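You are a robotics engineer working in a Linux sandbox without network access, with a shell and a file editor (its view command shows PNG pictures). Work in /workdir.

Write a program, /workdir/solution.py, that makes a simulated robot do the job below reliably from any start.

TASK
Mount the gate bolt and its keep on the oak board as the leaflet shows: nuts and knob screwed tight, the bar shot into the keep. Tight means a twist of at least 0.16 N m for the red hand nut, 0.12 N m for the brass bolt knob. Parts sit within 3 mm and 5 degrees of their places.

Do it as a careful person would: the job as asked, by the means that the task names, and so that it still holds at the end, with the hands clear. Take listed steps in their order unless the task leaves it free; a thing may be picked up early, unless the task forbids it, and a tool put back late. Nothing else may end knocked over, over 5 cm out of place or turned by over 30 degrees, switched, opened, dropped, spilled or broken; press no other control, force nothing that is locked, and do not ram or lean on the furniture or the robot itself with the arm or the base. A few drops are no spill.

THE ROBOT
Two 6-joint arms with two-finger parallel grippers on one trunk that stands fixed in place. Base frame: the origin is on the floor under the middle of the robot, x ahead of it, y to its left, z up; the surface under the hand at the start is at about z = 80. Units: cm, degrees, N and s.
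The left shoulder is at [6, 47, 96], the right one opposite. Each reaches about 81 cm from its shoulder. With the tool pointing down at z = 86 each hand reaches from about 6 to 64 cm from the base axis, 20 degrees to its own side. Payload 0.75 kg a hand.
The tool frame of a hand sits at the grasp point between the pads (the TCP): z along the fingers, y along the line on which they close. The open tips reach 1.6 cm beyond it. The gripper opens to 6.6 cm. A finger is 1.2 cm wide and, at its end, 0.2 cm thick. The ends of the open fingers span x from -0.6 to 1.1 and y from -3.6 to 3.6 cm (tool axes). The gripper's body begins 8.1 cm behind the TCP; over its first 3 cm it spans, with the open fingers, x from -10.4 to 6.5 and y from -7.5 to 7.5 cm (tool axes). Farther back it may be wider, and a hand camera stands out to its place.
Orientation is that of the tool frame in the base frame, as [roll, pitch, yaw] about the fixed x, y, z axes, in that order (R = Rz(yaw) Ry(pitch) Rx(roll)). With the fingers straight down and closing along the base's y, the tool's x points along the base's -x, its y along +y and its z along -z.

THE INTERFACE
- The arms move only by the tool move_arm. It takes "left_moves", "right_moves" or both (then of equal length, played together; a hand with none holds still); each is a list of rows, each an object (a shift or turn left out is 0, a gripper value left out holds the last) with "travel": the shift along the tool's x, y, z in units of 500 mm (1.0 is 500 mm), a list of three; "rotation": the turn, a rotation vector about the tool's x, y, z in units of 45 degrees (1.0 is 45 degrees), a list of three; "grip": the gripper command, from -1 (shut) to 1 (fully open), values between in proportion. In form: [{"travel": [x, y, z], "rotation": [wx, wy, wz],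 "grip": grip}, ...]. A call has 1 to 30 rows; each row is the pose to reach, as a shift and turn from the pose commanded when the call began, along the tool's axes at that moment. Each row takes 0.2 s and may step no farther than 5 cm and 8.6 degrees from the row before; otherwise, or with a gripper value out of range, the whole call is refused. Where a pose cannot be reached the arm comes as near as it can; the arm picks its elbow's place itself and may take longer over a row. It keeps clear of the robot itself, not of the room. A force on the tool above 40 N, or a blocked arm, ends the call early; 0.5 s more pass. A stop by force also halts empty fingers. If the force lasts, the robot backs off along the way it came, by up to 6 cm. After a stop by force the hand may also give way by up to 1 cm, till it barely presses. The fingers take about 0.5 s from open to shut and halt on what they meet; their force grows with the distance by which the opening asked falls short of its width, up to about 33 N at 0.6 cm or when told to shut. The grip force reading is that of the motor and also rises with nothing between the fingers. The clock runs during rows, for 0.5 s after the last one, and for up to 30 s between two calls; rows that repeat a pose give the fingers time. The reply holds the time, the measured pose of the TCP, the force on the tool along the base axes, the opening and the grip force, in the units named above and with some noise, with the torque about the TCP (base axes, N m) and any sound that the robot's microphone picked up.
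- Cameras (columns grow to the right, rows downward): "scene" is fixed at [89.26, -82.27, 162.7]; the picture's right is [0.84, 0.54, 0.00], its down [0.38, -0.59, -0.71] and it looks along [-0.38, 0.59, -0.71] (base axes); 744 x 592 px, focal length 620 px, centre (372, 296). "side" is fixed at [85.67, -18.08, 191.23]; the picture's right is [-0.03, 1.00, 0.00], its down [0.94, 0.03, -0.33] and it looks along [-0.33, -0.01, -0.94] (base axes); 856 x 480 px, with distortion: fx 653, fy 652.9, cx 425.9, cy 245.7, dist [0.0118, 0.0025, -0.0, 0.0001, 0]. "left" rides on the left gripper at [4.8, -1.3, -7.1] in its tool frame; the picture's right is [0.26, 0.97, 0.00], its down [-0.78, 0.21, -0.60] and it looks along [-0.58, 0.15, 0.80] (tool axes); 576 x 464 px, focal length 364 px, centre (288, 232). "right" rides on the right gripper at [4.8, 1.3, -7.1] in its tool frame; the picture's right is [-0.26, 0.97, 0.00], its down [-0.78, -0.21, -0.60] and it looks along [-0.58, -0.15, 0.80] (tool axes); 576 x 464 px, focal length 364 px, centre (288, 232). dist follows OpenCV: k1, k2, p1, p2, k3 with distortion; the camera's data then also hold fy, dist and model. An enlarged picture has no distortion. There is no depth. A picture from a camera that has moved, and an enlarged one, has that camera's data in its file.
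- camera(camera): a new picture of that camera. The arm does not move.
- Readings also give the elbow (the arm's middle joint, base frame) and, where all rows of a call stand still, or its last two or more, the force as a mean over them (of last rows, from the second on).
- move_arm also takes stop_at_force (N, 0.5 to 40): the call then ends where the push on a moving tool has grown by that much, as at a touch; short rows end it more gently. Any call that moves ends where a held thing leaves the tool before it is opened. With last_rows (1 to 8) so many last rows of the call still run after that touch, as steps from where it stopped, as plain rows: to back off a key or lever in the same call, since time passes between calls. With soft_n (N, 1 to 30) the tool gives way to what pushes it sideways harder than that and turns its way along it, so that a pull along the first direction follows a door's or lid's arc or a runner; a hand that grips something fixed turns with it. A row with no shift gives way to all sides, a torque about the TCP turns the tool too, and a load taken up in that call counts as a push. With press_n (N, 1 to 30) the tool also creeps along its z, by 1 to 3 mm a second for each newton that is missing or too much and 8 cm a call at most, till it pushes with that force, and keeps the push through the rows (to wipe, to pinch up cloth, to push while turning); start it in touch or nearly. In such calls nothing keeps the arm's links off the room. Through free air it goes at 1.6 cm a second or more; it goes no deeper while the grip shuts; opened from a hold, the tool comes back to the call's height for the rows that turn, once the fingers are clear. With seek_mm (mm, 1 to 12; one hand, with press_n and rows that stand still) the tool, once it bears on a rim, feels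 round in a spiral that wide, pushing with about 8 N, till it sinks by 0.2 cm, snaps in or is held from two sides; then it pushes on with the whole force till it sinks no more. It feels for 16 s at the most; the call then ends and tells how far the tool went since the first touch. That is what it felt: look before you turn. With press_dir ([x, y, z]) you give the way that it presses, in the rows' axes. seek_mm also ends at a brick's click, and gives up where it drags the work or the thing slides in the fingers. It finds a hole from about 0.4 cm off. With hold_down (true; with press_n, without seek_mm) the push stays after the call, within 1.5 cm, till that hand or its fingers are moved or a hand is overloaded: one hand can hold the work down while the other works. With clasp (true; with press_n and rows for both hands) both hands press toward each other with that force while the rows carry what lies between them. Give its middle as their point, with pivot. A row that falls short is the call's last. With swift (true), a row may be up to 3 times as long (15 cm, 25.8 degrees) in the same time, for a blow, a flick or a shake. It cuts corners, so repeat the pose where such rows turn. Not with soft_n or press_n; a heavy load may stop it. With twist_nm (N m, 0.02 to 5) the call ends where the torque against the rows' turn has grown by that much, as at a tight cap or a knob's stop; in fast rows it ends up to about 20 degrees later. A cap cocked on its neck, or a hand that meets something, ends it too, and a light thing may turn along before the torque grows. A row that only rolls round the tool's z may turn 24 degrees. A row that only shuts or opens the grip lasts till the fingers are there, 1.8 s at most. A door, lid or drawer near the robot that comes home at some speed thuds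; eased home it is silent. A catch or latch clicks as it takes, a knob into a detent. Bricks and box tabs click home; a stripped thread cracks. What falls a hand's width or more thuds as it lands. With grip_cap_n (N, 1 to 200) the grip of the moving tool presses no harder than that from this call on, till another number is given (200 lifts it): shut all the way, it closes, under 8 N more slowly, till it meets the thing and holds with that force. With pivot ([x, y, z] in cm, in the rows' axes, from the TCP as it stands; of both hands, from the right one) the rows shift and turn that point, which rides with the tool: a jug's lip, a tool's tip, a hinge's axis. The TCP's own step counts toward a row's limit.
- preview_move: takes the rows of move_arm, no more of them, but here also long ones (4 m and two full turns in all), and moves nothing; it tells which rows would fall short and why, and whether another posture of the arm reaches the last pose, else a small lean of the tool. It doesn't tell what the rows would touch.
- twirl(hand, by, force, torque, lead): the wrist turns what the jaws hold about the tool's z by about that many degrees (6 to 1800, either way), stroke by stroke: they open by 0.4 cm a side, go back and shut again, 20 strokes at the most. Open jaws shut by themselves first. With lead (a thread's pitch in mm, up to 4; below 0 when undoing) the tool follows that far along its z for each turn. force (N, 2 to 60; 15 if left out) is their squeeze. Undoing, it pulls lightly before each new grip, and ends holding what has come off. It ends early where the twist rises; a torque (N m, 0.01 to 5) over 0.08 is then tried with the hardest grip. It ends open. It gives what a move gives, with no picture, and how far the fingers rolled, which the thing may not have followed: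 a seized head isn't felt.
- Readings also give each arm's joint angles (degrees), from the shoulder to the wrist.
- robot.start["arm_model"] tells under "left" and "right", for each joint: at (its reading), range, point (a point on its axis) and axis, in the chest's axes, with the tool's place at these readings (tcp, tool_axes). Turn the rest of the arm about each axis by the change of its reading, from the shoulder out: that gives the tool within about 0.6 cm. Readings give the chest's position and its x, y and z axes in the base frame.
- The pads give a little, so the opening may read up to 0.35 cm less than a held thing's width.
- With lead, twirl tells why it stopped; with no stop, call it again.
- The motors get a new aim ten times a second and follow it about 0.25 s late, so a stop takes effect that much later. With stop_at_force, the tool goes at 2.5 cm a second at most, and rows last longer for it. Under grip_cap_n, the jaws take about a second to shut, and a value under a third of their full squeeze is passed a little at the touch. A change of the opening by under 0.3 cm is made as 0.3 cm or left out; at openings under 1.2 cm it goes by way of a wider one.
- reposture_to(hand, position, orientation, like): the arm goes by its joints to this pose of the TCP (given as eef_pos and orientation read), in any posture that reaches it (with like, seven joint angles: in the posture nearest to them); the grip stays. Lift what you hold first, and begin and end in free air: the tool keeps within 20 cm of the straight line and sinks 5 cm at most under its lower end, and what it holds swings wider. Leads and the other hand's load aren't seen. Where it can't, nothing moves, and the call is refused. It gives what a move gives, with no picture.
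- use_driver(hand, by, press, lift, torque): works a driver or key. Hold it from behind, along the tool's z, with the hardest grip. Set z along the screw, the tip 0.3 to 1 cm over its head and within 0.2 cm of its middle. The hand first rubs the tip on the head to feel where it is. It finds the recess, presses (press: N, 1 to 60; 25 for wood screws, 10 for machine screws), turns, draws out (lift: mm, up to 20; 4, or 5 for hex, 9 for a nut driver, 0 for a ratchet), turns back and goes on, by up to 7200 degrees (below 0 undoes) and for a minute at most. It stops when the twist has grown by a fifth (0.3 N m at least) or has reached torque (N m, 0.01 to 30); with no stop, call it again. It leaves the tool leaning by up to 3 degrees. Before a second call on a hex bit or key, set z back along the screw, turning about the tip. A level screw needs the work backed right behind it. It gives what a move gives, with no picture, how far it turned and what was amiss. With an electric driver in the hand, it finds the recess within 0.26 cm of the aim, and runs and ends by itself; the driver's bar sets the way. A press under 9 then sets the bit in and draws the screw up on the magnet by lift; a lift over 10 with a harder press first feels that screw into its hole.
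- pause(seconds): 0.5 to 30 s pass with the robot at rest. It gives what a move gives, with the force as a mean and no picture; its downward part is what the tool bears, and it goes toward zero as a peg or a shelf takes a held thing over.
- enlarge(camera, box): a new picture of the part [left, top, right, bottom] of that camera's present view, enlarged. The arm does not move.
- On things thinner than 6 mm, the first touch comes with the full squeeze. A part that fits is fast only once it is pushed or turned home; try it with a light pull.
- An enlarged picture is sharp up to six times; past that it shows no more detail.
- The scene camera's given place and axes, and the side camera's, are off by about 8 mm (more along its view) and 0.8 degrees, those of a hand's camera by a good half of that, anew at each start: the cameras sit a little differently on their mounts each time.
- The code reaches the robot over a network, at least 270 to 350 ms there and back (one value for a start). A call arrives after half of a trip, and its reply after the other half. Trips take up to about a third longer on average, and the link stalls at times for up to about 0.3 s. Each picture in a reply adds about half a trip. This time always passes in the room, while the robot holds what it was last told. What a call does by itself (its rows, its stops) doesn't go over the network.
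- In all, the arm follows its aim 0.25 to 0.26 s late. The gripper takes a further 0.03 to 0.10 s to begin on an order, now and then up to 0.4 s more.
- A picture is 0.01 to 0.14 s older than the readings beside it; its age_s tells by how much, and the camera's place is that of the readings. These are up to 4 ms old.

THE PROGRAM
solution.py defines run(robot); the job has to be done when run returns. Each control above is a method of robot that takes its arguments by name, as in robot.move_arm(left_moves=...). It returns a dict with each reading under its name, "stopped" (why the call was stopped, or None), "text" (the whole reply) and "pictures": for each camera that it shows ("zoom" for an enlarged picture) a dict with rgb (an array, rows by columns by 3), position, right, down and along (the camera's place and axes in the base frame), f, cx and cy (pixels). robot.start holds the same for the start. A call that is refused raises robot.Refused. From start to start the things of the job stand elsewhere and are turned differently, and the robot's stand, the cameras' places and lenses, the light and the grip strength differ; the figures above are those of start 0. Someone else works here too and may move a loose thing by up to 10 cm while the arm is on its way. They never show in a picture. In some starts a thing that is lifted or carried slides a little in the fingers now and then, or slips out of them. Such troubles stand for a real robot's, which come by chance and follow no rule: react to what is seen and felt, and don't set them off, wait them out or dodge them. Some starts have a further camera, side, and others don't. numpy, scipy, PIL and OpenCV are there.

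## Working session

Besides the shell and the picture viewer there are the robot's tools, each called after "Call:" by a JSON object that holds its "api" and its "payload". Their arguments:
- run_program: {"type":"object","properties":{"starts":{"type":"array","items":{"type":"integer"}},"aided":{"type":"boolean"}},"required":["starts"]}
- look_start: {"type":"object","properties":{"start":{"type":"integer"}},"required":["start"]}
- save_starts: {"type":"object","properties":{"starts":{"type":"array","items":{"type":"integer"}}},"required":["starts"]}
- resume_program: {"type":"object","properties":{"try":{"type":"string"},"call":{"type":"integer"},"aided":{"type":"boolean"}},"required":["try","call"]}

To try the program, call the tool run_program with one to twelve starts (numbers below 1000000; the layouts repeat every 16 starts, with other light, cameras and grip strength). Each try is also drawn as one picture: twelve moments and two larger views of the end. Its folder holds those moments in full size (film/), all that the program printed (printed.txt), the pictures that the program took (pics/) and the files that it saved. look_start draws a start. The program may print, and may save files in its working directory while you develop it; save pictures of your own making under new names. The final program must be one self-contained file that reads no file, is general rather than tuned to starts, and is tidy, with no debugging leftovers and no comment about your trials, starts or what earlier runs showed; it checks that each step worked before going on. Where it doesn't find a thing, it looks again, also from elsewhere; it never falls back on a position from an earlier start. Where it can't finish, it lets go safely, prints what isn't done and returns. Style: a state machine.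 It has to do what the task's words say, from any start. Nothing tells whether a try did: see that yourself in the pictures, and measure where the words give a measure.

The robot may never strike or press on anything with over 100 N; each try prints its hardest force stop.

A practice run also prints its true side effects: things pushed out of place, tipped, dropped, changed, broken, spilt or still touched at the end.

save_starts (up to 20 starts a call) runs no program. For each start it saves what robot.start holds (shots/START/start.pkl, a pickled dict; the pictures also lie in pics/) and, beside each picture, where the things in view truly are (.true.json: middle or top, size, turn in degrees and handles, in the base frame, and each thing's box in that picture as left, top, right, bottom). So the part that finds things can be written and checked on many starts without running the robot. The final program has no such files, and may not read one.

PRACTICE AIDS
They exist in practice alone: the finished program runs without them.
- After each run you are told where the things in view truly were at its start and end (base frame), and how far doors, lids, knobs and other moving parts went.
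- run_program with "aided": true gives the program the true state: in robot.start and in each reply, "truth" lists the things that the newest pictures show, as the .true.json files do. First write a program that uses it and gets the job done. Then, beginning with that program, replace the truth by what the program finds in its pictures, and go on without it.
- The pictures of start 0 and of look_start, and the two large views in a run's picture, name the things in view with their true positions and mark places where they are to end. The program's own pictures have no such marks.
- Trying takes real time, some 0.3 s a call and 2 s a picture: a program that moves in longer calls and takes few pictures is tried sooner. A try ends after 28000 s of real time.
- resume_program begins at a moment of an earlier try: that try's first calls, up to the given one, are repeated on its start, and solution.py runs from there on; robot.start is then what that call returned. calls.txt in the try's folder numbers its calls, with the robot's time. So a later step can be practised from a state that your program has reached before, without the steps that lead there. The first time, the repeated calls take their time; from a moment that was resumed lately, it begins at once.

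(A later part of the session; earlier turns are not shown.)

View /workdir/runs/035_start32/film.png

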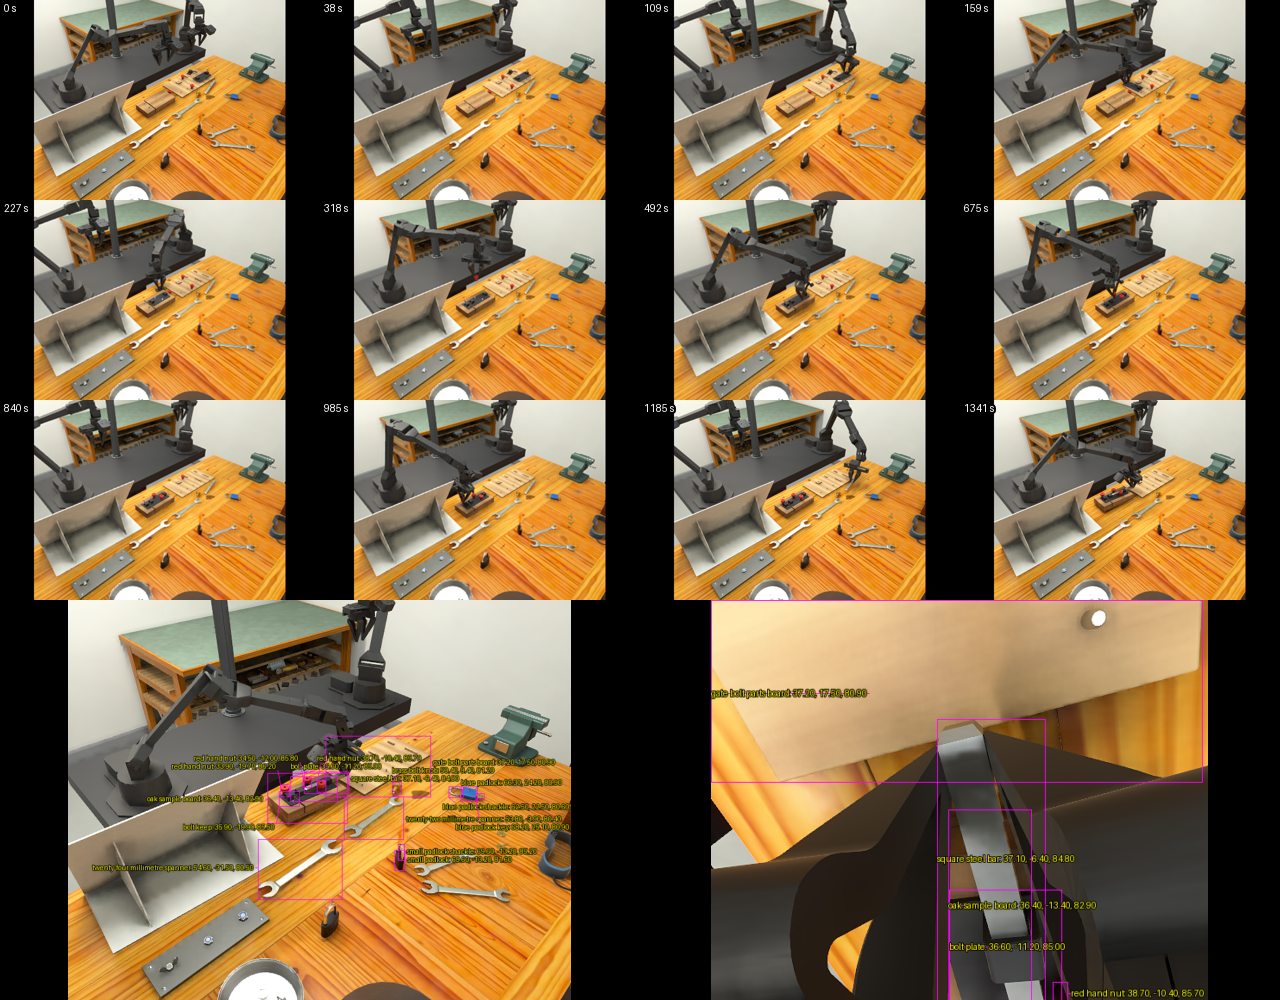

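```bash
cd /workdir; cat dev/src/30_arm.py
```

```text
# ---------------------------------------------------------------- the arms

class Setback(Exception):
    """A step did not go as planned."""


class Chain:
    """An arm's six turning joints, from the robot's own description of them."""

    def __init__(self, start, side):
        model = start["arm_model"][side]
        chest = pose(squared_up(start["chest axes"]), start["chest position"])
        self.used = [i for i, (low, high) in enumerate(model["range"]) if high > low]
        self.low, self.high = np.array(model["range"])[self.used].T
        self.at = np.array(model["at"])[self.used]
        self.points = apply(chest, np.array(model["point"])[self.used])
        self.axes = unit(np.array(model["axis"])[self.used] @ chest[:3, :3].T)
        self.tool = chest @ pose(squared_up(model["tool_axes"]), model["tcp"])
        straight_wrist = np.r_[self.at[:3], 0, 0, 0]
        self.tool, self.axes, self.points = self.links(straight_wrist)
        self.at, self.shoulder = straight_wrist, self.points[1]
        self.wrist = apply(inv(self.tool), self.points[4])
        self.length = np.linalg.norm(np.diff(self.points[[1, 2, 4]], axis=0), axis=1).sum()

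    def links(self, q):
        """The tool's pose, the joints' axes and a point on each."""
        R, p, axes, points = np.eye(3), np.zeros(3), [], []
        for axis, point, change in zip(self.axes, self.points, q - self.at):
            axes.append(R @ axis)
            points.append(R @ point + p)
            step = rot(axis * change)
            R, p = R @ step, p + R @ (point - step @ point)
        return pose(R, p) @ self.tool, np.array(axes), np.array(points)

    def forward(self, q):
        return self.links(q)[0]

    def slopes(self, q):
        T, axes, points = self.links(q)
        return np.vstack([np.radians(np.cross(axes, T[:3, 3] - points)).T, axes.T])

    def polished(self, T, q):
        for _ in range(3):
            J = self.slopes(q)
            q = q + np.linalg.solve(J.T @ J + 1e-6 * np.eye(6), J.T @ difference(T, self.forward(q)))
        return q

    def solve(self, T, margin=4.0):
        """The joint angles for the pose T, elbow up and that far within their ranges, or None."""
        shoulder, elbow, wrist = self.points[[1, 2, 4]]
        upper, fore = elbow - shoulder, wrist - elbow
        goal = apply(T, self.wrist) - shoulder
        a, b = np.linalg.norm(upper), np.linalg.norm(fore)
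        cosine = (goal @ goal - a * a - b * b) / (2 * a * b)
        if abs(cosine) >= 1:
            return None
        base = angle_about(self.axes[0], upper + fore, goal)
        bend = np.degrees(np.arccos(cosine)) - angle(upper, fore)
        R0, R2 = rot(self.axes[0] * base), rot(self.axes[2] * bend)
        lift = angle_about(self.axes[1], upper + R2 @ fore, R0.T @ goal)
        B = np.stack([self.axes[3], self.axes[4], np.cross(self.axes[3], self.axes[4])], 1)
        W = B.T @ (R0 @ rot(self.axes[1] * lift) @ R2).T @ T[:3, :3] @ self.tool[:3, :3].T @ B
        hand = np.arctan2([W[1, 0], np.hypot(W[1, 0], W[2, 0]), W[0, 1]], [-W[2, 0], W[0, 0], W[0, 2]])
        q = self.at + np.r_[base, lift, bend, np.degrees(hand)]
        inside = (q > self.low + margin).all() and (q < self.high - margin).all()
        return q if inside and q[4] > 2.5 * margin and q[2] > 2.5 * margin else None


class Arm:
    """One arm, steered by its joints. Poses are true ones, as far as the calibration knows them."""

    FRICTION = np.array([0.12, 0.8, 0.28, 0.1, 0.1, 0.1])  # degrees by which each joint trails its aim
    GIVE = np.array([0, 0.17, 0.2, 0.5, 0.35, 0])  # degrees by which it gives, for a load of 1 N at 57 cm
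    LEARNING = np.array([0.7, 0.5, 0.25, 0.25, 0.15, 0.4])
    WIDEST = 6.6

    def __init__(self, robot, side):
        self.robot, self.side, self.sign = robot, side, 1 if side == "left" else -1
        self.chain = Chain(robot.start, side)
        self.offsets, self.heading, self.sag = np.zeros((3, 6))
        self.take(robot.start)
        self.aim, self.opening = self.read.copy(), self.WIDEST
        self.astray = False  # whether the robot may have set its aim elsewhere than self.aim
        self.held = self.grip = None  # a Thing with its pose in the tool's frame, and the Grip on it
        self.lens = View(robot.start["pictures"][side])
        self.mount = self.given_mount = inv(self.T) @ self.lens.given

    @property
    def q(self):
        return self.read + self.offsets

    @property
    def T(self):
        return self.chain.forward(self.q)

    @property
    def load(self):
        """The pose of what the hand holds."""
        return self.T @ self.held.T

    def take(self, reply):
        R = Rotation.from_euler("xyz", reply[f"{self.side}_orientation"], degrees=True).as_matrix()
        rough = np.array(reply[f"{self.side}_joint angles"])[self.chain.used]
        self.read = self.chain.polished(pose(R, reply[f"{self.side}_eef_pos"]), rough)
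        self.width, self.reply = reply[f"{self.side}_grip_width"], reply
        return reply

    def play(self, rows, **options):
        """One call of rows (shift, turn); true if a torque that was asked for ended it."""
        moves = [dict(travel=list(p / 50), rotation=list(w / 45), grip=self.opening / 3.3 - 1) for p, w in rows]
        try:
            stopped = self.take(self.robot.move_arm(**{f"{self.side}_moves": moves}, **options))["stopped"]
        except self.robot.Refused as refusal:
            raise Setback(f"a move of the {self.side} arm was refused: {refusal}")
        self.astray |= bool(stopped) or "out of reach" in self.reply["text"]
        if stopped:
            self.aim, self.heading = self.read.copy(), np.zeros(6)
            if "torque" not in stopped or "twist_nm" not in options:
                raise Setback(f"the {self.side} arm {stopped}")
        return bool(stopped)

    def realign(self):
        """Sets the robot's aim to self.aim outright, if it may have strayed; rows only ever shift it."""
        if not self.astray:
            return
        T, like = self.chain.forward(self.aim), self.reply[f"{self.side}_joint angles"]
        orientation = Rotation.from_matrix(T[:3, :3]).as_euler("xyz", degrees=True)
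        with contextlib.suppress(self.robot.Refused):
            self.take(self.robot.reposture_to(hand=self.side, position=list(T[:3, 3]), orientation=list(orientation),
                                              like=list(like)))
            self.astray, self.sag = False, self.sag * (self.GIVE > 0)

    def spaced(self, aims):
        """These aims, with more between those that are too far apart for one row."""
        steps = [self.aim]
        for aim in aims:
            d = difference(self.chain.forward(aim), self.chain.forward(steps[-1]))
            count = 1 + int(max(np.linalg.norm(d[:3]) / 4.5, np.linalg.norm(d[3:]) / 8.3))
            steps += list(np.linspace(steps[-1], aim, count + 1)[1:])
        return steps[1:]

    def send(self, aims, **options):
        aims = self.spaced(aims)
        while len(aims):
            start, rows, w = inv(self.chain.forward(self.aim)), [], np.zeros(3)
            for aim in aims[:30]:
                D = start @ self.chain.forward(aim)
                short = rotvec(D[:3, :3])
                w = min(short, short - 360 * unit(short), key=lambda v: np.linalg.norm(v - w))
                rows.append((D[:3, 3], w))
            if self.play(rows, **options):
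                return True
            self.aim, aims = aims[len(rows) - 1], aims[len(rows):]
        return False

    def follow(self, path, learn=True, **options):
        """Takes the joints along a path, each aimed ahead by what its friction and its load hold it back.
        Where the hand is to touch nothing, what it then misses is learnt as sag."""
        last, lead, aims = self.q, self.aim - self.read, []
        moved = np.zeros(6, bool)
        droop = self.held.kind.weight * self.chain.slopes(path[-1])[2] * self.GIVE if self.held else 0
        for i, q in enumerate(path):
            moving = np.abs(q - last) > 0.02
            self.heading, last = np.where(moving, np.sign(q - last), self.heading), np.where(moving, q, last)
            moved |= moving
            gain = 0.65 if i < len(path) - 1 else 1.0
            lead = lead + gain * moved * (self.heading * self.FRICTION + self.sag + droop - lead)
            aims.append(last - self.offsets + lead)
        stopped = self.send(aims, **options)
        if learn and not stopped:
            self.sag = self.sag + self.LEARNING * np.clip(path[-1] - self.q, -0.8, 0.8) * moved
        return stopped

    def roll(self, degrees, rests=1):
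        """Turns the last joint alone, after the jaws have reached their opening."""
        turns = np.r_[np.linspace(0, degrees, int(abs(degrees) / 22) + 2), [degrees] * rests]
        self.play([(np.zeros(3), w * Z) for w in turns])
        self.aim[5] += degrees
        self.heading[5] = np.sign(degrees)

    def joints_for(self, T):
        q = self.chain.solve(T, 0.5)
        if q is None:
            raise Setback(f"the {self.side} arm cannot reach that far")
        return self.chain.polished(T, q)

    def paced(self, route, speed):
        """Rows along a finely sampled route of joint angles, easing in and out; speed is in cm a row."""
        poses = [self.chain.forward(q) for q in route]
        steps = np.array([difference(b, a) for a, b in zip(poses, poses[1:])])
        effort = np.maximum(np.linalg.norm(steps[:, :3], axis=1) / speed,
                            np.linalg.norm(steps[:, 3:], axis=1) / min(6.5, 4 * speed))
        way = np.r_[0, np.cumsum(effort + 1e-6)]
        count = int(np.ceil(way[-1])) + 2
        pace = np.minimum(1, np.minimum(np.arange(1, count + 1) / 2, np.arange(count, 0, -1) / 2.5))
        marks = np.cumsum(pace) / pace.sum() * way[-1]
        return list(np.stack([np.interp(marks, way, joint) for joint in np.transpose(route)], 1))

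    def slide_to(self, T, speed=1.5, learn=True):
        """Moves the tool along a straight line."""
        start = self.T
        path = self.paced([self.q] + [self.joints_for(between(start, T, t / 8)) for t in range(1, 9)], speed)
        self.follow(path + path[-1:], learn)

    def miss(self, T, point=(0, 0, 0)):
        """How far a point of the tool, and the tool's turn, are from what the pose T asks."""
        return difference(T @ shift(point), self.T @ shift(point))

    def trim(self, T, point=(0, 0, 0), free=Z, slack=0.25):
        """A small step towards T. The point is held to its place across the direction free; the wrist,
        which has the least friction, does what is too fine for the large joints."""
        J = self.chain.slopes(self.q)
        J[:3] += np.radians(np.cross(J[3:].T, self.T[:3, :3] @ point)).T
        W = np.zeros((6, 6))
        W[:3, :3] = (np.eye(3) - np.outer(free, free)) / 0.02 + np.outer(free, free) / slack
        W[3:, 3:] = np.diag([1 / 0.7, 1 / 0.7, 1 / 0.25])
        effort = np.diag(np.array([0.2, 0.3, 0.3, 0.5, 0.5, 1.0]) ** -2)
        wanted, use = W @ self.miss(T, point), np.ones(6, bool)
        for _ in range(2):
            A = W @ J * use
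            step = np.linalg.solve(A.T @ A + effort, A.T @ wanted)
            use &= (np.abs(step) > [0.1, 0.25, 0.2, 0.04, 0.04, 0.08]) | (step * self.heading > 0.02)
        self.follow([self.q + step * t for t in (0.5, 0.85, 1, 1)])

    def settle(self, T, point=(0, 0, 0), free=Z, within=0.05, slack=0.25):
        """Trims until the point is that near its place; returns what is left."""
        for attempt in range(5):
            miss = self.miss(T, point)
            along = miss[:3] @ free
            across = np.linalg.norm(miss[:3] - along * free)
            if attempt == 4 or across < within + 0.012 * attempt and abs(along) < slack and np.abs(miss[3:]).max() < 1.2:
                return across
            self.trim(T, point, free, slack)

    def jaws(self, opening, force=200):
        self.opening = float(np.clip(opening, 0, self.WIDEST))
        self.play([(np.zeros(3), np.zeros(3))], grip_cap_n=force)

    @property
    def twist(self):
        """The torque with which the hand turns what it holds about the fingers' axis."""
        return -self.T[:3, 2] @ self.reply[f"{self.side}_moment"]

    def look(self, points=None, margin=0.6):
        """A picture from the hand's camera, enlarged round the given points if there are any."""
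        if points is None:
            picture = self.robot.camera(camera=self.side)["pictures"][self.side]
        else:
            lens = self.lens
            lens.T = self.T @ self.mount
            uv = np.clip(lens.project(points), 0, lens.size)
            pad = margin * lens.f / max(np.median(lens.depth(points)), 3.0)
            half = lens.size / 2 * np.clip(((np.ptp(uv, axis=0) + 2 * pad) / lens.size).max(), 0.2, 1.0)
            middle = np.clip((uv.min(0) + uv.max(0)) / 2, half, lens.size - half)
            box = [int(round(v)) for v in np.r_[middle - half, middle + half]]
            picture = self.robot.enlarge(camera=self.side, box=box)["pictures"]["zoom"]
        view = View(picture)
        self.read = self.chain.polished(view.given @ inv(self.given_mount), self.read)
        view.T, view.arm, view.read, view.width = self.T @ self.mount, self, self.read, self.width
        self.mask_fingers(view)
        return view

    def bulk(self, q, opening):
        """The hand and the forearm at these joint angles, as balls."""
        T, _, joints = self.chain.links(q)
        forearm = [[*(joints[4] + t * (joints[2] - joints[4])), 4] for t in (0, 0.25, 0.5, 0.75)]
        return np.vstack([placed(T, hand_balls(round(opening, 1), self.sign)), forearm])

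    def mask_fingers(self, view, own=True):
        """Marks what the fingers hide in a picture, from the hand's own camera or from another."""
        T, width = (view.T @ inv(self.mount), view.width) if own else (self.T, self.width)
        view.covered[:] = False
        for side in (-1, 1):
            tip, knuckle, root = (finger_corners(side, width, length) for length in (0, 4.0, 7.5))
            view.cover(apply(T, np.vstack([tip, knuckle, root])), 0.006 * view.f)
            view.cover(apply(T, np.vstack([knuckle, root, knuckle + [0, 5 * side, 0], root + [0, 3 * side, 0]])))
```

```bash
cd /workdir; cat dev/src/60_plan.py
```

```text
# ---------------------------------------------------------------- grips, and the leaflet's steps

MOUNT, GIVE, CARRY = "mount", "give", "carry"


@dataclass(eq=False)
class Grip:
    T: np.ndarray  # the tool's pose in the part's frame
    width: float
    opening: float
    use: str  # to mount the part, to give it to the other hand, or only to carry it elsewhere
    cost: float


def grips(use, tips, approach, closing, width, opening, cost=0.0, leans=(0, 10, 20, 28, 36), slant=0):
    """Grips with the fingertips at a point, leaning either way about the line on which they close.
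    With a slant they meet the part's faces askew, and tip it as they shut."""
    R = np.stack([np.cross(closing, approach), closing, approach], 1)
    return [Grip(pose(R, tips) @ shift(0, 0, -0.3 * np.sin(np.radians(abs(lean))) - width * abs(slant) / 120)
                 @ turn(askew * X) @ turn(lean * Y) @ shift(-PAD), width, opening, use, cost + (lean / 20) ** 2)
            for lean in sorted({sign * lean for lean in leans for sign in (-1, 1)}) for askew in {-slant, slant}]


GRIPS = {
    PLATE: grips(MOUNT, (-4.7, 0, 0.6), -Z, Y, 1.94, 3.6, 0.3)
    + grips(MOUNT, (0, 0, -0.1), -Z, Y, 5.8, 6.6, 1.2, (0, 10, 20))
    + [grip for x in (-4.7, 4.7) for use, slant in ((GIVE, 0), (CARRY, 12))
       for grip in grips(use, (x, 0, 0.6), -Z, Y, 1.94, 3.8, 0.4 + slant / 6, slant=slant)],
    KEEP: grips(MOUNT, (0, 0, 1.1), -Z, Y, 1.94, 3.8) + grips(CARRY, (0, 0, 0.8), -Z, Y, 1.94, 3.8, 1.5, slant=12)
    + grips(CARRY, (0, 0, -0.05), -Z, X, 3.0, 4.6, 2.0),
    NUT: grips(MOUNT, (0, 0, 2.1), -Z, Y, 2.38, 4.0, leans=(0,))
    + grips(CARRY, (0, 0, 1.9), -Z, Y, 2.38, 4.0, 0.3, leans=(10, 20, 28, 36))
    + grips(GIVE, (0.4, 0, 0.7), X, Y, 1.3, 3.0) + grips(GIVE, (0, 0, 1.0), Z, Y, 1.3, 3.0),
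    KNOB: grips(MOUNT, (0, 0, 3.45), -Z, Y, 2.5, 4.1, leans=(0,)) + grips(GIVE, (0.4, 0, 1.7), X, Y, 1.1, 3.0),
    BAR: grips(MOUNT, (-1.2, 0, -0.3), -Z, Y, 1.3, 3.2)
    + [grip for x in (-2.2, 2.2) for approach, closing in ((Y, Z), (-Y, Z), (Z, Y))
       for grip in grips(GIVE, x * X + 0.35 * approach, approach, closing, 1.3, 3.2, leans=(0, 14, 28))]
    + [grip for x in (-4, 0, 4) for approach, closing in ((Y, Z), (-Y, Z), (Z, Y), (-Z, Y))
       for grip in grips(CARRY, x * X + 0.35 * approach, approach, closing, 1.3, 3.4, 2 + abs(x) / 2, (0, 20, 34), 12)],
}
BAR_ENDS = grips(CARRY, (-7.6, 0, -0.25), -Z, Y, 1.3, 3.2, leans=(0, 10, 20, 28))
BAR_NUDGES = grips(CARRY, (-9.7, 0, -0.3), -Z, Y, 0.0, 0.0, leans=(0, 10, 20, 28))
ROUND = NUT, KNOB


def spins(kind):
    """The turns that leave a part looking the same."""
    return [turn(a * Z) for a in range(0, 360, 20)] if kind in ROUND else ABOUT


def levelled(kind, T):
    """A round part's pose, put quite upright if it nearly is, or else with its y level."""
    axis = T[:3, 2]
    if kind not in ROUND:
        return T
    if abs(axis[2]) > 0.97:
        about = shift(0, 0, 2.3)
        return pose(swing(axis, Z * np.sign(axis[2])) @ T[:3, :3], apply(T, about[:3, 3])) @ inv(about)
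    y = unit(np.cross(Z, axis))
    T = pose(np.stack([np.cross(y, axis), y, axis], 1), T[:3, 3])
    return shift(0, 0, max(0.0, TABLE - 0.3 - corners(kind.boxes, T)[:, 2].min())) @ T


def alike(kind, T, known):
    """Of the poses in which a part looks as it does at T, the one nearest to a known pose."""
    if kind in ROUND:
        return pose(swing(known[:3, 2], T[:3, 2]) @ known[:3, :3], T[:3, 3])
    return max((T @ spin for spin in ABOUT), key=lambda A: A[:3, 0] @ known[:3, 0])


def gripped(kind, T):
    """A part's pose in the tool's frame once the fingers have squared and centred it."""
    if kind in ROUND:
        R = swing(T[:3, 2], unit(T[:3, 2] * [1, 0, 1]))
    else:
        axis = max(T[:3, :3].T, key=lambda a: abs(a[1]))
        R = swing(axis, Y * np.sign(axis[1]))
    T = shift(PAD) @ pose(R) @ shift(-PAD) @ T
    return shift(0, -T[1, 3], 0) @ T


@dataclass(eq=False)
class Step:
    name: str
    kind: Kind
    place: np.ndarray  # on the oak board
    entry: float = 0.0  # how high over its place the part first meets the studs, or the hole
    thread: float = 0.0  # how much of that is screwed
    torque: float = 0.0

    @property
    def way(self):
        """The poses on the oak board through which the hand takes the part without letting go."""
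        if self.kind is BAR:
            return [shift(x, 0, BAR_Z) for x in (BAR_START, BAR_BALANCED)]
        return [self.place @ shift(0, 0, self.thread)]


BAR_X, BAR_Z, BAR_START, BAR_BALANCED, REAR_GUIDE, PITCH = 0.0, 0.95, -17.25, -9.45, PLATE_X - 6, 0.1
GATES = np.array([REAR_GUIDE, PLATE_X + 4, KEEP_X - 1]) - 8.5  # where the bar's middle is as its nose meets a guide
STEPS = [Step("bolt plate", PLATE, shift(PLATE_X, 0, 0), STUD_TOP), Step("keep", KEEP, shift(KEEP_X, 0, 0), STUD_TOP),
         *(Step(f"nut {i + 1}", NUT, shift(*xy, SHEET), 0.9, 0.7, 0.28) for i, xy in enumerate(STUDS)),
         Step("bar", BAR, shift(BAR_X, 0, BAR_Z)), Step("knob", KNOB, shift(BAR_X, 0, BAR_Z - 0.05), 0.7, 0.4, 0.22)]


# ---------------------------------------------------------------- planning

HOVER = 6.0
FINE = tuple(np.r_[0:3:0.2, 3:6:0.6])


class Room:
    """The table, the robot's stand, boxes on the table and, as balls, the other arm."""

    def __init__(self, boxes, balls=None):
        boxes = [box((-200, -200, 0), (200, 200, TABLE)), box((-50, -60, 0), (18.8, 60, 83.5)), *boxes]
        self.inverse = np.array([inv(middle)[:3] for middle, _ in boxes])
        self.half, self.balls = np.array([half for _, half in boxes]), balls

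    def gaps(self, balls):
        d = np.abs(self.inverse @ np.c_[balls[:, :3], np.ones(len(balls))].T) - self.half[..., None]
        d = np.linalg.norm(np.maximum(d, 0), axis=1) + np.minimum(d.max(1), 0)
        gaps = d.min(0) - balls[:, 3]
        return gaps if self.balls is None else np.minimum(gaps, apart(balls, self.balls))


def leeway(gaps, balls, T):
    """The least share of the gap that a hand at T should keep; the fingertips may all but touch."""
    back = (apply(T, PAD) - balls[:, :3]) @ T[:3, 2]
    slack = np.maximum(0.5 - 0.2 * back, 0)
    return ((gaps + slack) / (np.clip(0.2 + 0.16 * back, 0.2, 2.5) + slack)).min()


def crowding(share):
    return 12 * max(0.0, 1 - share) ** 2 if share > 0.1 else np.inf


def stretch(arm, T):
    """What it costs in reach to have the tool at a pose, or at each of many."""
    wrist = T[..., :3, :3] @ arm.chain.wrist + T[..., :3, 3]
    spare = arm.chain.length - np.linalg.norm(wrist - arm.chain.shoulder, axis=-1)
    return np.where(spare > 0.7, (np.maximum(8 - spare, 0) / 3) ** 2, np.inf)


def strain(arm, T, opening, room, back=HOVER):
    """What it costs to work with the tool at a pose, coming from behind it and going off upwards."""
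    cost = stretch(arm, T)
    joints = [arm.chain.solve(A, margin) if np.isfinite(cost) else None
              for A, margin in ((T, 7), (T @ shift(0, 0, -back), 3), (shift(0, 0, back / 2) @ T, 3))]
    if any(q is None for q in joints) or np.ptp(joints, axis=0).max() > 45:
        return np.inf
    balls = [arm.bulk(q, opening) for q in joints[:2]]
    share = min(leeway(room.gaps(b), b, T) for b in balls)
    return cost + crowding(share) + (joints[0][5] / 170) ** 4 + 3 * (1 - ramp(joints[0][4], 20, 45))


def cheapest(bounds, exact, limit=150):
    """The least of exact(i), a cost with what goes with it; bounds[i] is known not to exceed that cost."""
    best = np.inf, None
    for i in np.argsort(bounds)[:limit]:
        if bounds[i] >= best[0] - 0.05:
            break
        best = min(best, exact(i), key=lambda found: found[0])
    return best


def from_over(T):
    """Whether a tool pose suits a thing that lies on the table."""
    return T[2, 2] < -0.7 and abs(T[2, 1]) < 0.36


@dataclass(eq=False)
class Pick:
    arm: Arm
    thing: Thing
    spin: np.ndarray
    grip: Grip
    cost: float = 0.0
    spot: np.ndarray = None  # where the part is to be set down again, if it can't go on in this grip

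    @property
    def T(self):
        return self.spin @ self.grip.T


class Planner:
    """Chooses how the part for one step gets into a hand that can mount it."""

    RELAY, HANDOVER = 4.0, 8.0

    def __init__(self, bench, arms, step):
        self.bench, self.arms, self.step, self.kind = bench, arms, step, step.kind
        self.room = Room(bench.boxes(step.name))
        self.onward = functools.cache(self.onward)

    def mounting(self, arm, G, opening):
        """The cost of mounting a part that is held with the tool at G in its frame, and the part's spin."""
        costs = [np.mean([strain(arm, self.bench.oak.T @ T @ spin @ G, opening, self.room, 4.0) for T in self.step.way])
                 for spin in spins(self.kind)[:1 if self.kind is BAR else None]]
        lean = angle(G[:3, 2], -Z) / (20 if self.kind is BAR else 13)
        return 1.5 * min(costs) + lean ** 2, spins(self.kind)[np.argmin(costs)]

    def farthest(self, arm, G, opening, x):
        """How far on the oak board a hand at G in the bar's frame can take the bar's middle from x."""
        for x in np.arange(x, BAR_X + 0.2, 0.1):
            T = self.bench.oak.T @ shift(x + 0.1, 0, BAR_Z) @ G
            q, balls = arm.chain.solve(T), placed(T, hand_balls(opening, arm.sign, FINE))
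            if q is None or self.room.gaps(balls[balls[:, 2] > T[2, 3] - 0.8]).min() < 0.2:
                break
        return min(x, BAR_X)

    def pushing(self, options, x):
        """The best of these grips, and the arm for it, to move the bar on from x."""
        def cost(arm, grip):
            end = self.farthest(arm, grip.T, grip.width, x)
            way = [self.bench.oak.T @ shift(at, 0, BAR_Z) @ grip.T for at in (x, max(x, end - 0.6))]
            useless = np.inf if end < min(x + 1, BAR_X) else 0
            return useless + grip.cost + BAR_X - end + sum(strain(arm, T, grip.opening, self.room, 4.0) for T in way)

        picks = [Pick(arm, None, np.eye(4), grip, cost(arm, grip)) for arm in self.arms for grip in options]
        return min((pick for pick in picks if np.isfinite(pick.cost)), key=lambda pick: pick.cost, default=None)

    def arc(self, arm, grip):
        """The longest run of spins, in degrees from first to last, through which a hand can screw the part."""
        found = []
        for spin in range(0, 360, 5):
            T = self.bench.oak.T @ self.step.place @ turn(spin * Z) @ grip.T
            q, clear = arm.chain.solve(T, 7), False
            if q is not None:
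                balls = arm.bulk(q, grip.opening)
                clear = leeway(self.room.gaps(balls), balls, T) > 0.35
                found.append((q[5], spin, clear))
        runs = [list(run) for clear, run in itertools.groupby(sorted(found), lambda f: f[2]) if clear]
        run = max(runs, key=len, default=[(0, 0)])
        return run[0][1], run[0][1] - 5 * (len(run) - 1)

    def meeting(self, giver, G, opening):
        """The cost of handing a part over, with the part's pose for that and the taker's spin and grip."""
        taker, = (arm for arm in self.arms if arm is not giver)
        giving, takes = placed(G, hand_balls(opening, giver.sign, FINE)), []
        for spin, grip in itertools.product(spins(self.kind), GRIPS[self.kind]):
            if grip.use == MOUNT:
                balls = placed(spin @ grip.T, hand_balls(grip.opening, taker.sign, FINE))
                cost = crowding(leeway(apart(balls, giving) - 0.5, balls, spin @ grip.T))
                if np.isfinite(cost):
                    takes.append(Pick(taker, None, spin, grip, cost + grip.cost + self.onward(taker, grip)))
        if not takes:
            return np.inf, None
        x = max(self.bench.front + 8, 34)
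        hands = np.array([shift(x, y, TABLE + 11) @ turn(bearing * Z) @ turn(-giver.sign * lean * X)
                          @ pointing_down((0, 0, 0), roll) for y in (-4, 4) for bearing in (-25, 0, 25)
                          for lean in (25, 35, 45, 55, 65, 75) for roll in range(0, 360, 15)])
        parts = hands @ inv(G)
        taking = parts[:, None] @ np.array([take.T for take in takes])
        extra = 3 * (1 + hands[:, None, 2, 2]) ** 2 + 3 * (1 + taking[..., 2, 2]) ** 2 + [t.cost for t in takes]

        def exact(index):
            i, j = np.unravel_index(index, extra.shape)
            cost = strain(giver, hands[i], opening, self.room)
            cost += strain(taker, taking[i, j], takes[j].grip.opening, self.room) if np.isfinite(cost) else 0
            return cost + extra[i, j], (parts[i], takes[j])

        return cheapest((extra + stretch(giver, hands)[:, None] + stretch(taker, taking)).ravel(), exact)

    def onward(self, arm, grip):
        """The cost of all that follows once that arm has the part in that grip."""
        if grip.use == MOUNT:
            return self.mounting(arm, grip.T, grip.opening)[0]
        return self.HANDOVER + self.meeting(arm, grip.T, grip.opening)[0] if grip.use == GIVE else np.inf

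    def picks(self, thing):
        """All ways of taking a part as it lies, wherever that may be."""
        lying = self.kind in ROUND and abs(thing.T[2, 2]) < 0.97
        turns = [(turn(a * Z), abs(a) / 10) for a in (0, -18, 18)] if lying else [(T, 0) for T in spins(self.kind)]
        return [Pick(arm, thing, spin, grip, grip.cost + cost) for spin, cost in turns for grip in GRIPS[self.kind]
                if from_over(thing.T @ spin @ grip.T) for arm in self.arms]

    def best_of(self, picks, T, room):
        """The cheapest of these picks on a part at the pose T."""
        def exact(i):
            return picks[i].cost + strain(picks[i].arm, T @ picks[i].T, picks[i].grip.opening, room), picks[i]

        return cheapest([pick.cost + stretch(pick.arm, T @ pick.T) for pick in picks], exact, 40)

    def spots(self, thing):
        """Poses in which a part can be set down much as it lies, each with a cost for uneven ground."""
        T, bench = thing.T, self.bench
        up = max((sign * axis for axis in T[:3, :3].T for sign in (-1, 1)), key=lambda axis: axis[2])
        R = T[:3, :3] if self.kind in ROUND else swing(up, Z) @ T[:3, :3]
        P = corners(self.kind.boxes, pose(R))
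        rest = pose(R, -np.r_[(P.min(0) + P.max(0))[:2] / 2, P[:, 2].min()])
        ground, poses, costs = bench.ground(thing), [], []
        for yaw in range(0, 360, 20):
            outline = footprint(self.kind.boxes, turn(yaw * Z) @ rest, 2) > 0.1
            wider = cv2.dilate(outline.astype("u1"), np.ones((3, 3)))
            high, low = cv2.dilate(ground, wider), cv2.erode(ground, wider)
            if self.kind in (PLATE, BAR):
                xy = (np.indices(outline.shape).T - len(outline) // 2) @ (rot(yaw * Z) @ R)[:2, :2]
                quarters = [outline & (a * xy[..., 0] > 1.5) & (b * xy[..., 1] > (1.5 if self.kind is PLATE else -9))
                            for a in (-1, 1) for b in (-1, 1)]
                low = np.min([cv2.dilate(ground, quarter.astype("u1")) for quarter in quarters], 0)
            free = (high < 4) & (high - low < (1.0 if self.kind in (PLATE, BAR) else 0.1))
            free[1::2] = free[:, 1::2] = False
            places = np.tile(turn(yaw * Z) @ rest, (free.sum(), 1, 1))
            places[:, :3, 3] += bench.grid[free] + high[free, None] * Z
            poses.append(places)
            costs.append(4 * (high - low)[free] + 2 * ramp(bench.front - bench.grid[free, 0], -10, -3))
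        return np.concatenate(poses), np.concatenate(costs), Thing(self.kind, rest)

    def relay(self, thing, firsts, room, onward=True):
        """The cheapest of these picks together with a spot for the part, from which it can go on if that is asked."""
        poses, costs, resting = self.spots(thing)
        costs = costs + 0.02 * np.linalg.norm(poses[:, :3, 3] - thing.T[:3, 3], axis=1)
        legs = [firsts, self.with_onward(self.picks(resting))] if onward else [firsts]
        bounds = costs + sum(np.min([p.cost + stretch(p.arm, poses @ p.T) for p in picks] or np.inf, 0)
                             for picks in legs)

        def exact(i):
            found = [self.best_of(picks, poses[i], room) for picks in legs]
            return costs[i] + sum(cost for cost, _ in found), found[0][1] and replace(found[0][1], spot=poses[i])

        return cheapest(bounds, exact)

    def with_onward(self, picks):
        picks = [replace(pick, cost=pick.cost + self.onward(pick.arm, pick.grip)) for pick in picks]
        return [pick for pick in picks if np.isfinite(pick.cost)]

    def fetch(self, things):
        """The best pick among these parts, or None."""
        best, options = (np.inf, None), []
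        for thing in things:
            room = Room(self.bench.boxes(thing))
            picks = [replace(p, cost=p.cost + strain(p.arm, thing.T @ p.T, p.grip.opening, room))
                     for p in self.picks(thing)]
            picks = sorted((pick for pick in picks if np.isfinite(pick.cost)), key=lambda pick: pick.cost)
            best = min([best] + [(pick.cost, pick) for pick in self.with_onward(picks)], key=lambda f: f[0])
            options += [(thing, picks[:30], room)] if picks else []
        for thing, picks, room in options:
            if picks[0].cost + self.RELAY < best[0]:
                cost, pick = self.relay(thing, picks, room)
                best = min(best, (cost + self.RELAY, pick), key=lambda f: f[0])
        return best[1] and replace(best[1], cost=best[0])
```

```bash
cd /workdir; cat dev/src/50_find.py
```

```text
# ---------------------------------------------------------------- finding things

def box(lo, hi, T=np.eye(4)):
    """A box as the pose of its middle and its half sizes."""
    return T @ shift(np.add(lo, hi) / 2), np.subtract(hi, lo) / 2


def rod(radius, lo, hi):
    return box((-radius, -radius, lo), (radius, radius, hi))


BOX_CORNERS = np.array(list(itertools.product((-1, 1), repeat=3)))
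ROD_CORNERS = np.array([rot(yaw * Z) @ [1.03, 0, z] for yaw in range(0, 360, 30) for z in (-1, 1)])


def corners(boxes, T=np.eye(4), signs=BOX_CORNERS):
    return np.vstack([apply(T @ middle, signs * half) for middle, half in boxes])


def fitting_boxes(half, guides):
    return [box((-half, -2.9, 0), (half, 2.9, SHEET))] + [
        box((x - 1, -GUIDE_OUT, 0), (x + 1, GUIDE_OUT, GUIDE_TOP)) for x in guides]


@dataclass(eq=False)
class Kind:
    """What a thing looks like, and how it is searched for."""
    name: str
    shape: Shape
    boxes: list
    colour: str
    rests: list  # the poses in which it may lie on a level, the usual one first
    height: float  # at which its outline is seen from above
    yaws: range
    scale: float  # of the search, in points a cm
    sigma: tuple
    sure: float  # the share of its edges that has to be found
    weight: float = 0.0
    detailed: Shape = None  # its shape once it is known which way up it is

    def __post_init__(self):
        self.detailed = self.detailed or self.shape


ABOUT = [np.eye(4), turn(180 * Z)]
OAK = Kind("oak board", oak_board(), [box((-10.5, -5, -OAK_TOP), (10.5, 5, 0))], "pale",
           [shift(0, 0, OAK_TOP) @ T for T in ABOUT], OAK_TOP, range(0, 180, 4), 3, (1, 1, 0.3, 0.3, 0.3, 3), 0.5)
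TRAY = Kind("parts board", parts_board(),
            [box((-16.5, -8.5, -0.9), (16.5, 8.5, 0))] + [box(*stand) for stand in TRAY_STANDS], "pale",
            [shift(0, 0, 0.9) @ T for T in ABOUT], 0.9, range(0, 180, 3), 2, (1, 1, 0.01, 0.01, 0.01, 3), 0.45)
LEAFLET = Kind("leaflet", leaflet(),
               [box((-21, 0, 0), (21, 0.4, LEAFLET_PANEL), pose(LEAFLET_SLOPE, (0, -9.65, 0))),
                box((-21, -9.65, 0), (21, 9.65, 0.3))], "bright",
               [np.eye(4)], 0.2, range(-120, -59, 4), 1.5, (3, 3, 0.1, 0.2, 0.2, 4), 0.55)
PLATE = Kind("bolt plate", fitting(6.5, (-5, 5), ((-1, 2), (1, -2))), fitting_boxes(6.5, (-5, 5)), "black",
             [shift(0, 0, 1.1), shift(0, 0, 0.2)], 1.5, range(0, 180, 6), 4, (1, 1, 1, 9, 9, 4), 0.62, 2.1)
KEEP = Kind("keep", fitting(1.5, (0,), ((0, 2), (0, -2))), fitting_boxes(1.5, (0,)), "black",
            [shift(0, 0, 0.9), shift(0, 0, 0.1)], 1.3, range(0, 180, 10), 5, (1, 1, 1, 12, 12, 6), 0.62, 0.6)
BAR = Kind("bar", steel_bar(False), [box((-8.5, -0.65, -0.65), (8.5, 0.65, 0.65))], "bright",
           [shift(0, 0, 0.8), shift(0, 0, 1.9)], 1.8, range(0, 180, 3), 5, (1, 1, 1, 0.1, 6, 3), 0.62, 2.2,
           steel_bar(True))
NUT = Kind("nut", hand_nut(), [rod(0.65, 0, 1.8), rod(1.19, 1.8, 2.8)], "red",
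           [shift(0, 0, 0.4), shift(0, 0, 3.2) @ turn(180 * X)]
           + [turn(yaw * Z) @ shift(-1.7, 0, 1.0) @ turn(73 * Y) for yaw in range(0, 360, 45)],
           2.4, range(1), 5, (1, 1, 1, 5, 0.2, 0.01), 0.6)
KNOB = Kind("knob", knob(), [rod(0.3, 0, 0.7), rod(0.55, 0.7, 3.2), rod(1.25, 3.2, 4.65)], "brass",
            [shift(-3, 0, 1.3) @ turn(90 * Y), shift(-3, 0, 0.7) @ turn(76 * Y)], 1.3, range(0, 360, 10), 6,
            (0.6, 1, 1, 6, 2, 0.01), 0.42, 0.7)


@dataclass(eq=False)
class Thing:
    kind: Kind
    T: np.ndarray

    @property
    def corners(self):
        return corners(self.kind.boxes, self.T)

    @property
    def middle(self):
        return (self.corners.min(0) + self.corners.max(0)) / 2

    @property
    def boxes(self):
        return [(self.T @ middle, half) for middle, half in self.kind.boxes]


def edge_field(image):
    """Edges as vectors of twice their angle, so that it doesn't count which side is the brighter one."""
    g = cv2.Sobel(image, -1, 1, 0) + 1j * cv2.Sobel(image, -1, 0, 1)
    return (g * g).reshape(*image.shape[:2], -1).sum(2)


def colour_map(view, colour):
    """How well each pixel of a picture matches a named colour; light is judged against the wood in it."""
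    if not view.colours:
        R, G, B = np.moveaxis(cv2.GaussianBlur(view.rgb.astype("f4"), (0, 0), 0.7), 2, 0)
        warm, red = (R - B) / (R + B + 20), ramp((R - G) / (R + G + 20), 0.22, 0.32) * ramp(B / (G + 1), 0.6, 0.8)
        light, grey = G / np.median(np.r_[G[warm > 0.25], 150]), ramp(np.abs(warm), 0.2, 0.1)
        golden = cv2.erode(ramp(warm, 0.12, 0.22) * ramp(G / (R + 1), 0.55, 0.65), np.ones((3, 3)))
        glinting = ramp(np.sqrt(np.abs(edge_field(np.log(G + 40)))), 0.2, 0.9)
        maps = dict(black=grey * ramp(light, 1.1, 0.7), bright=grey * ramp(light, 0.55, 0.8), red=red,
                    pale=ramp(warm, 0.12, 0.18) * ramp(warm, 0.4, 0.32), brass=golden * glinting,
                    table=ramp(warm, 0.2, 0.3) * (1 - red))
        view.colours = {name: (255 * value).astype("u1") for name, value in maps.items()}
    return view.colours[colour]


def plan_view(views, colour, grid):
    """The colour and the edges of all pictures on one level grid; steep, near pictures count most."""
    total, shade, edges = np.full(grid.shape[:2], 1e-3), 0, 0
    for view in views:
        uv = np.clip(view.project(grid), -5, 5000).astype("f4")
        height = view.T[2, 3] - grid[0, 0, 2]
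        weight = (height / np.linalg.norm(grid - view.T[:3, 3], axis=2)) ** 8 * (30 / height) ** 2
        weight *= cv2.erode(view.shows(grid).astype("u1"), np.ones((3, 3)))
        field = edge_field(np.log(view.sample(uv) + 60))
        total, edges = total + weight, edges + weight * field / (np.abs(field) + 0.6)
        shade = shade + weight * cv2.remap(colour_map(view, colour), uv, None, cv2.INTER_LINEAR) / 255
    return (shade / total).astype("f4"), edges / total


def footprint(boxes, T, scale, margin=1.5):
    """The boxes at that pose as seen from above: a square mask round the origin."""
    half = int((np.linalg.norm(corners(boxes, T)[:, :2], axis=1).max() + margin) * scale)
    mask = np.zeros((2 * half + 1,) * 2, "u1")
    for part in boxes:
        outline = corners([part], T)[:, :2] * scale + half
        cv2.fillConvexPoly(mask, cv2.convexHull((16 * outline).astype("i4")), 255, cv2.LINE_AA, 4)
    return cv2.erode(mask, np.ones((2, 2))).astype("f4") / 255


def under(boxes, grid, margin):
    """Which points of a level grid lie under or over these boxes."""
    mask = np.zeros(grid.shape[:2], "u1")
    scale = 1 / (grid[0, 1, 0] - grid[0, 0, 0])
    for middle, half in boxes:
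        outline = (corners([(middle, half + margin)])[:, :2] - grid[0, 0, :2]) * scale
        cv2.fillConvexPoly(mask, cv2.convexHull((16 * outline).astype("i4")), 1, shift=4)
    return mask > 0


def likely_places(kind, views, region, level, count, taken=()):
    """Where a thing's outline best matches the view from above: poses on that level, with their scores."""
    grid = level_grid(*region, level + kind.height, kind.scale)
    shade, edges = plan_view(views, kind.colour, grid)
    scores = []
    for yaw in kind.yaws:
        body = footprint(kind.boxes, turn(yaw * Z) @ kind.rests[0], kind.scale)
        rim = cv2.dilate(body, np.ones((2 * int(max(2, kind.scale)) + 1,) * 2)) - body
        outline = edge_field(cv2.GaussianBlur(body, (0, 0), 0.6))
        outline /= np.abs(outline).sum()
        layers = (shade, body / body.sum() - 0.7 * rim / rim.sum()), (edges.real, outline.real), (
            edges.imag, outline.imag)
        scores.append(sum(cv2.filter2D(image.astype("f4"), -1, pattern, borderType=cv2.BORDER_CONSTANT)
                          for image, pattern in layers))
    score, best = np.max(scores, 0), np.argmax(scores, 0)
    score[under(taken, grid, 0.1)] = -1
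    places = []
    for _ in range(count):
        at = np.unravel_index(score.argmax(), score.shape)
        if score[at] > 0.3:
            places.append((pose(rot(kind.yaws[best[at]] * Z), (*grid[at][:2], level)), score[at]))
        score[np.linalg.norm(grid - grid[at], axis=2) < 2.0] = -1
    return places


def examine(kind, T, views, shape=None):
    """Fits a thing to the pictures that show it best; its share is judged in each of them by itself."""
    P = corners(kind.boxes, T)
    worth = [view.shows(P).mean() ** 2 * view.f / np.linalg.norm(P.mean(0) - view.T[:3, 3]) ** 2 for view in views]
    sights = [(shape or kind.shape, views[i]) for i in np.argsort(worth)[::-1][:4] if worth[i] > 0.2 * max(worth)]
    T, _ = fit(sights, T, kind.sigma, np.array([1.0, 0.7, 0.5, 0.35, 0.25]) * kind.sigma[1])
    shares = [fit([sight], T, np.minimum(kind.sigma, [0.2] * 3 + [1] * 3), (0.3, 0.2))[1] for sight in sights]
    return T, np.mean(shares or [0])


def identify(kind, poses, views):
    """The best fit from these starting poses; the first of them has the benefit of the doubt."""
    tries = [examine(kind, T, views) for T in poses]
    return tries[np.argmax([share - 0.03 * bool(i) for i, (_, share) in enumerate(tries)])]


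def search(kind, views, region, level, taken=(), count=3):
    """The likeliest pose of a thing in a region, and the share of its edges that the pictures show."""
    found = []
    for place, score in likely_places(kind, views, region, level, count, taken):
        T, share = identify(kind, [place @ rest for rest in kind.rests], views)
        if share > kind.sure:
            found.append((score + share, T, share))
    return max(found, key=lambda f: f[0])[1:] if found else (None, 0.0)


UNSEEN = 0.15


def hole_depth(bar, views):
    """How much darker than the rest the middle of the bar's z face is; UNSEEN if no picture shows it."""
    line = apply(bar, np.c_[np.linspace(-2, 2, 41), np.zeros(41), np.full(41, 0.65)])
    dips, weights = [UNSEEN], [1.0]
    for view in views:
        to_eye = view.T[:3, 3] - line[20]
        size = unit(to_eye) @ bar[:3, 2] * view.f / np.linalg.norm(to_eye)
        if size > 3 and view.shows(line[10:31]).all():
            own, _ = fit([(BAR.shape, view)], bar, (0.01, 0.3, 0.3, 0.1, 1, 1), (0.4, 0.25))
            light = view.sample(view.project(apply(own @ inv(bar), line))[None])[0, :, 1]
            dips.append(1 - (light[13:28].min() + 10) / (np.percentile(light, 40) + 10))
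            weights.append(min(size, 12) ** 2 / 9)
    return np.average(dips, weights=weights)


def hole_up(bar, views):
    """The bar's pose, rolled so that its z comes out of the face with the hole."""
    return max((bar @ turn(90 * quarter * X) for quarter in range(4)), key=lambda T: hole_depth(T, views))


class Bench:
    """What is known about the things on the table."""

    def __init__(self):
        self.oak = self.tray = self.leaflet = None
        self.loose, self.mounted = [], {}  # mounted: name -> Thing with its pose on the oak board
        self.grid = level_grid((14, -50), (70, 54), TABLE, 2)
        self.table, self.front = np.zeros(self.grid.shape[:2], bool), 14.0

    def on_oak(self, name):
        return Thing(self.mounted[name].kind, self.oak.T @ self.mounted[name].T)

    def things(self, but=None):
        """All things but one, which may also be given by its name on the oak board."""
        free = [thing for thing in (self.oak, self.tray, self.leaflet, *self.loose) if thing and thing is not but]
        return free + [self.on_oak(name) for name in self.mounted if name != but]

    def boxes(self, but=None):
        return [part for thing in self.things(but) for part in thing.boxes]

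    def ground(self, but=None):
        """For each point of the grid, how high over the table a part would rest; where none may, far higher."""
        height = np.where(self.table | under([] if but is None else but.boxes, self.grid, 1.5), 0, 9).astype("f4")
        if self.tray:
            height[under(self.tray.boxes[:1], self.grid, 1.0)] = 0
            height[under(self.tray.boxes[:1], self.grid, 0.0)] = 0.9
            height[under(self.tray.boxes[1:], self.grid, 0.1)] = 1.75
        for thing in self.things(but):
            if thing is not self.tray:
                height[under(thing.boxes, self.grid, 1.3)] = 9
        height[self.grid[..., 0] < self.front + 2] = 9
        return height

    def clutter(self):
        """Boxes round what else stands on the table, of which nothing is known but that it isn't wood."""
        strange = ~self.table & ~under(self.boxes(), self.grid, 2.5) & (self.grid[..., 0] > self.front + 2)
        outlines, _ = cv2.findContours(strange.astype("u1"), cv2.RETR_EXTERNAL, cv2.CHAIN_APPROX_SIMPLE)
        rectangles = [cv2.minAreaRect(outline) for outline in outlines if cv2.contourArea(outline) > 12]
        return [(pose(rot(yaw * Z), self.grid[0, 0] + [x / 2, y / 2, 0]), np.array([a / 4, b / 4, 3.5]))
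                for (x, y), (a, b), yaw in rectangles]

    def assembly(self, but=None, marks=None):
        """The shape of the oak board with what is mounted on it; one part may be left in only to hide the rest."""
        parts = {name: (thing.kind.detailed, thing.T) for name, thing in self.mounted.items()}
        screens = [parts.pop(but)] if but in parts else []
        return Group([(OAK.shape, np.eye(4)), *parts.values()], screens, marks)

    def fit_part(self, name, kind, T, views, sigma, spans):
        """Fits a part that the oak board and the other parts on it partly hide."""
        screens = [(shape, inv(T) @ self.oak.T @ place) for shape, place in self.assembly(name).members]
        return fit([(Group([(kind.detailed, np.eye(4))], screens), view) for view in views], T, sigma, spans)

    def refit(self, name, views, sigma, spans):
        """Measures anew where on the oak board a mounted part is; returns the share of its edges that were found."""
        part = self.mounted[name]
        T, share = self.fit_part(name, part.kind, self.oak.T @ part.T, views, sigma, spans)
        if share > 0.8 * part.kind.sure:
            part.T = inv(self.oak.T) @ T
        return share

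    def survey(self, views, wanted):
        """Finds the boards, the leaflet and the loose parts of the wanted kinds; returns what it missed."""
        wood = plan_view(views, "table", self.grid)[0] > 0.6
        self.front = self.grid[0, np.argmax(wood[40:-40].mean(0) > 0.5), 0]
        self.table = cv2.morphologyEx(wood.astype("u1"), cv2.MORPH_CLOSE, np.ones((2, 2))) > 0
        region = (self.front - 3, -50), (70, 54)
        T = self.find_oak(views, region)
        if T is None:
            return [OAK]
        self.oak = Thing(OAK, T)
        T, _ = search(TRAY, views, region, TABLE)
        self.tray = self.tray if T is None else Thing(TRAY, T)
        T, _ = search(LEAFLET, views, ((self.front - 1, -90), (75, 90)), TABLE, count=4)
        self.leaflet = self.leaflet if T is None else Thing(LEAFLET, T)
        self.loose, missed = [], []
        for kind in wanted:
            thing = self.find(kind, views, region)
            if thing:
                self.loose.append(thing)
            else:
                missed.append(kind)
        return missed

    def find_oak(self, views, region):
        """The oak board's pose: by its own outline, by the plate on it, or where it was last seen."""
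        poses = [place @ rest for place, _ in likely_places(OAK, views, region, TABLE, 3) for rest in OAK.rests]
        if PLATE.name in self.mounted:
            poses += [place @ spin @ shift(-PLATE_X, 0, 0) for spin in ABOUT
                      for place, _ in likely_places(PLATE, views, region, TABLE + OAK_TOP, 1)]
        finds = [examine(OAK, T, views, self.assembly()) for T in poses]
        if self.oak:
            T, share = examine(OAK, self.oak.T, views, self.assembly())
            finds.append((T, share + 0.12 * (np.linalg.norm(difference(T, self.oak.T)[:2]) < 1)))
        T, share = surest(finds)
        return T if share > OAK.sure else None

    def find(self, kind, views, region, but=None):
        """A loose part that is not yet known: on the table, or else on the oak board."""
        known = [thing for thing in self.things(but) if thing.kind not in (OAK, TRAY, LEAFLET)]
        taken = [part for thing in known if thing.kind.colour == kind.colour for part in thing.boxes]
        beside = self.oak.boxes + (self.leaflet.boxes if self.leaflet else [])
        T, _ = search(kind, views, region, TABLE, taken + beside, 2 if kind is NUT else 4)
        if T is None:
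            near = self.oak.corners[:, :2]
            T, _ = search(kind, views, (near.min(0) - 4, near.max(0) + 4), TABLE + OAK_TOP, taken)
        if T is None:
            return None
        return Thing(kind, hole_up(T, views) if kind is BAR else levelled(kind, T))
```

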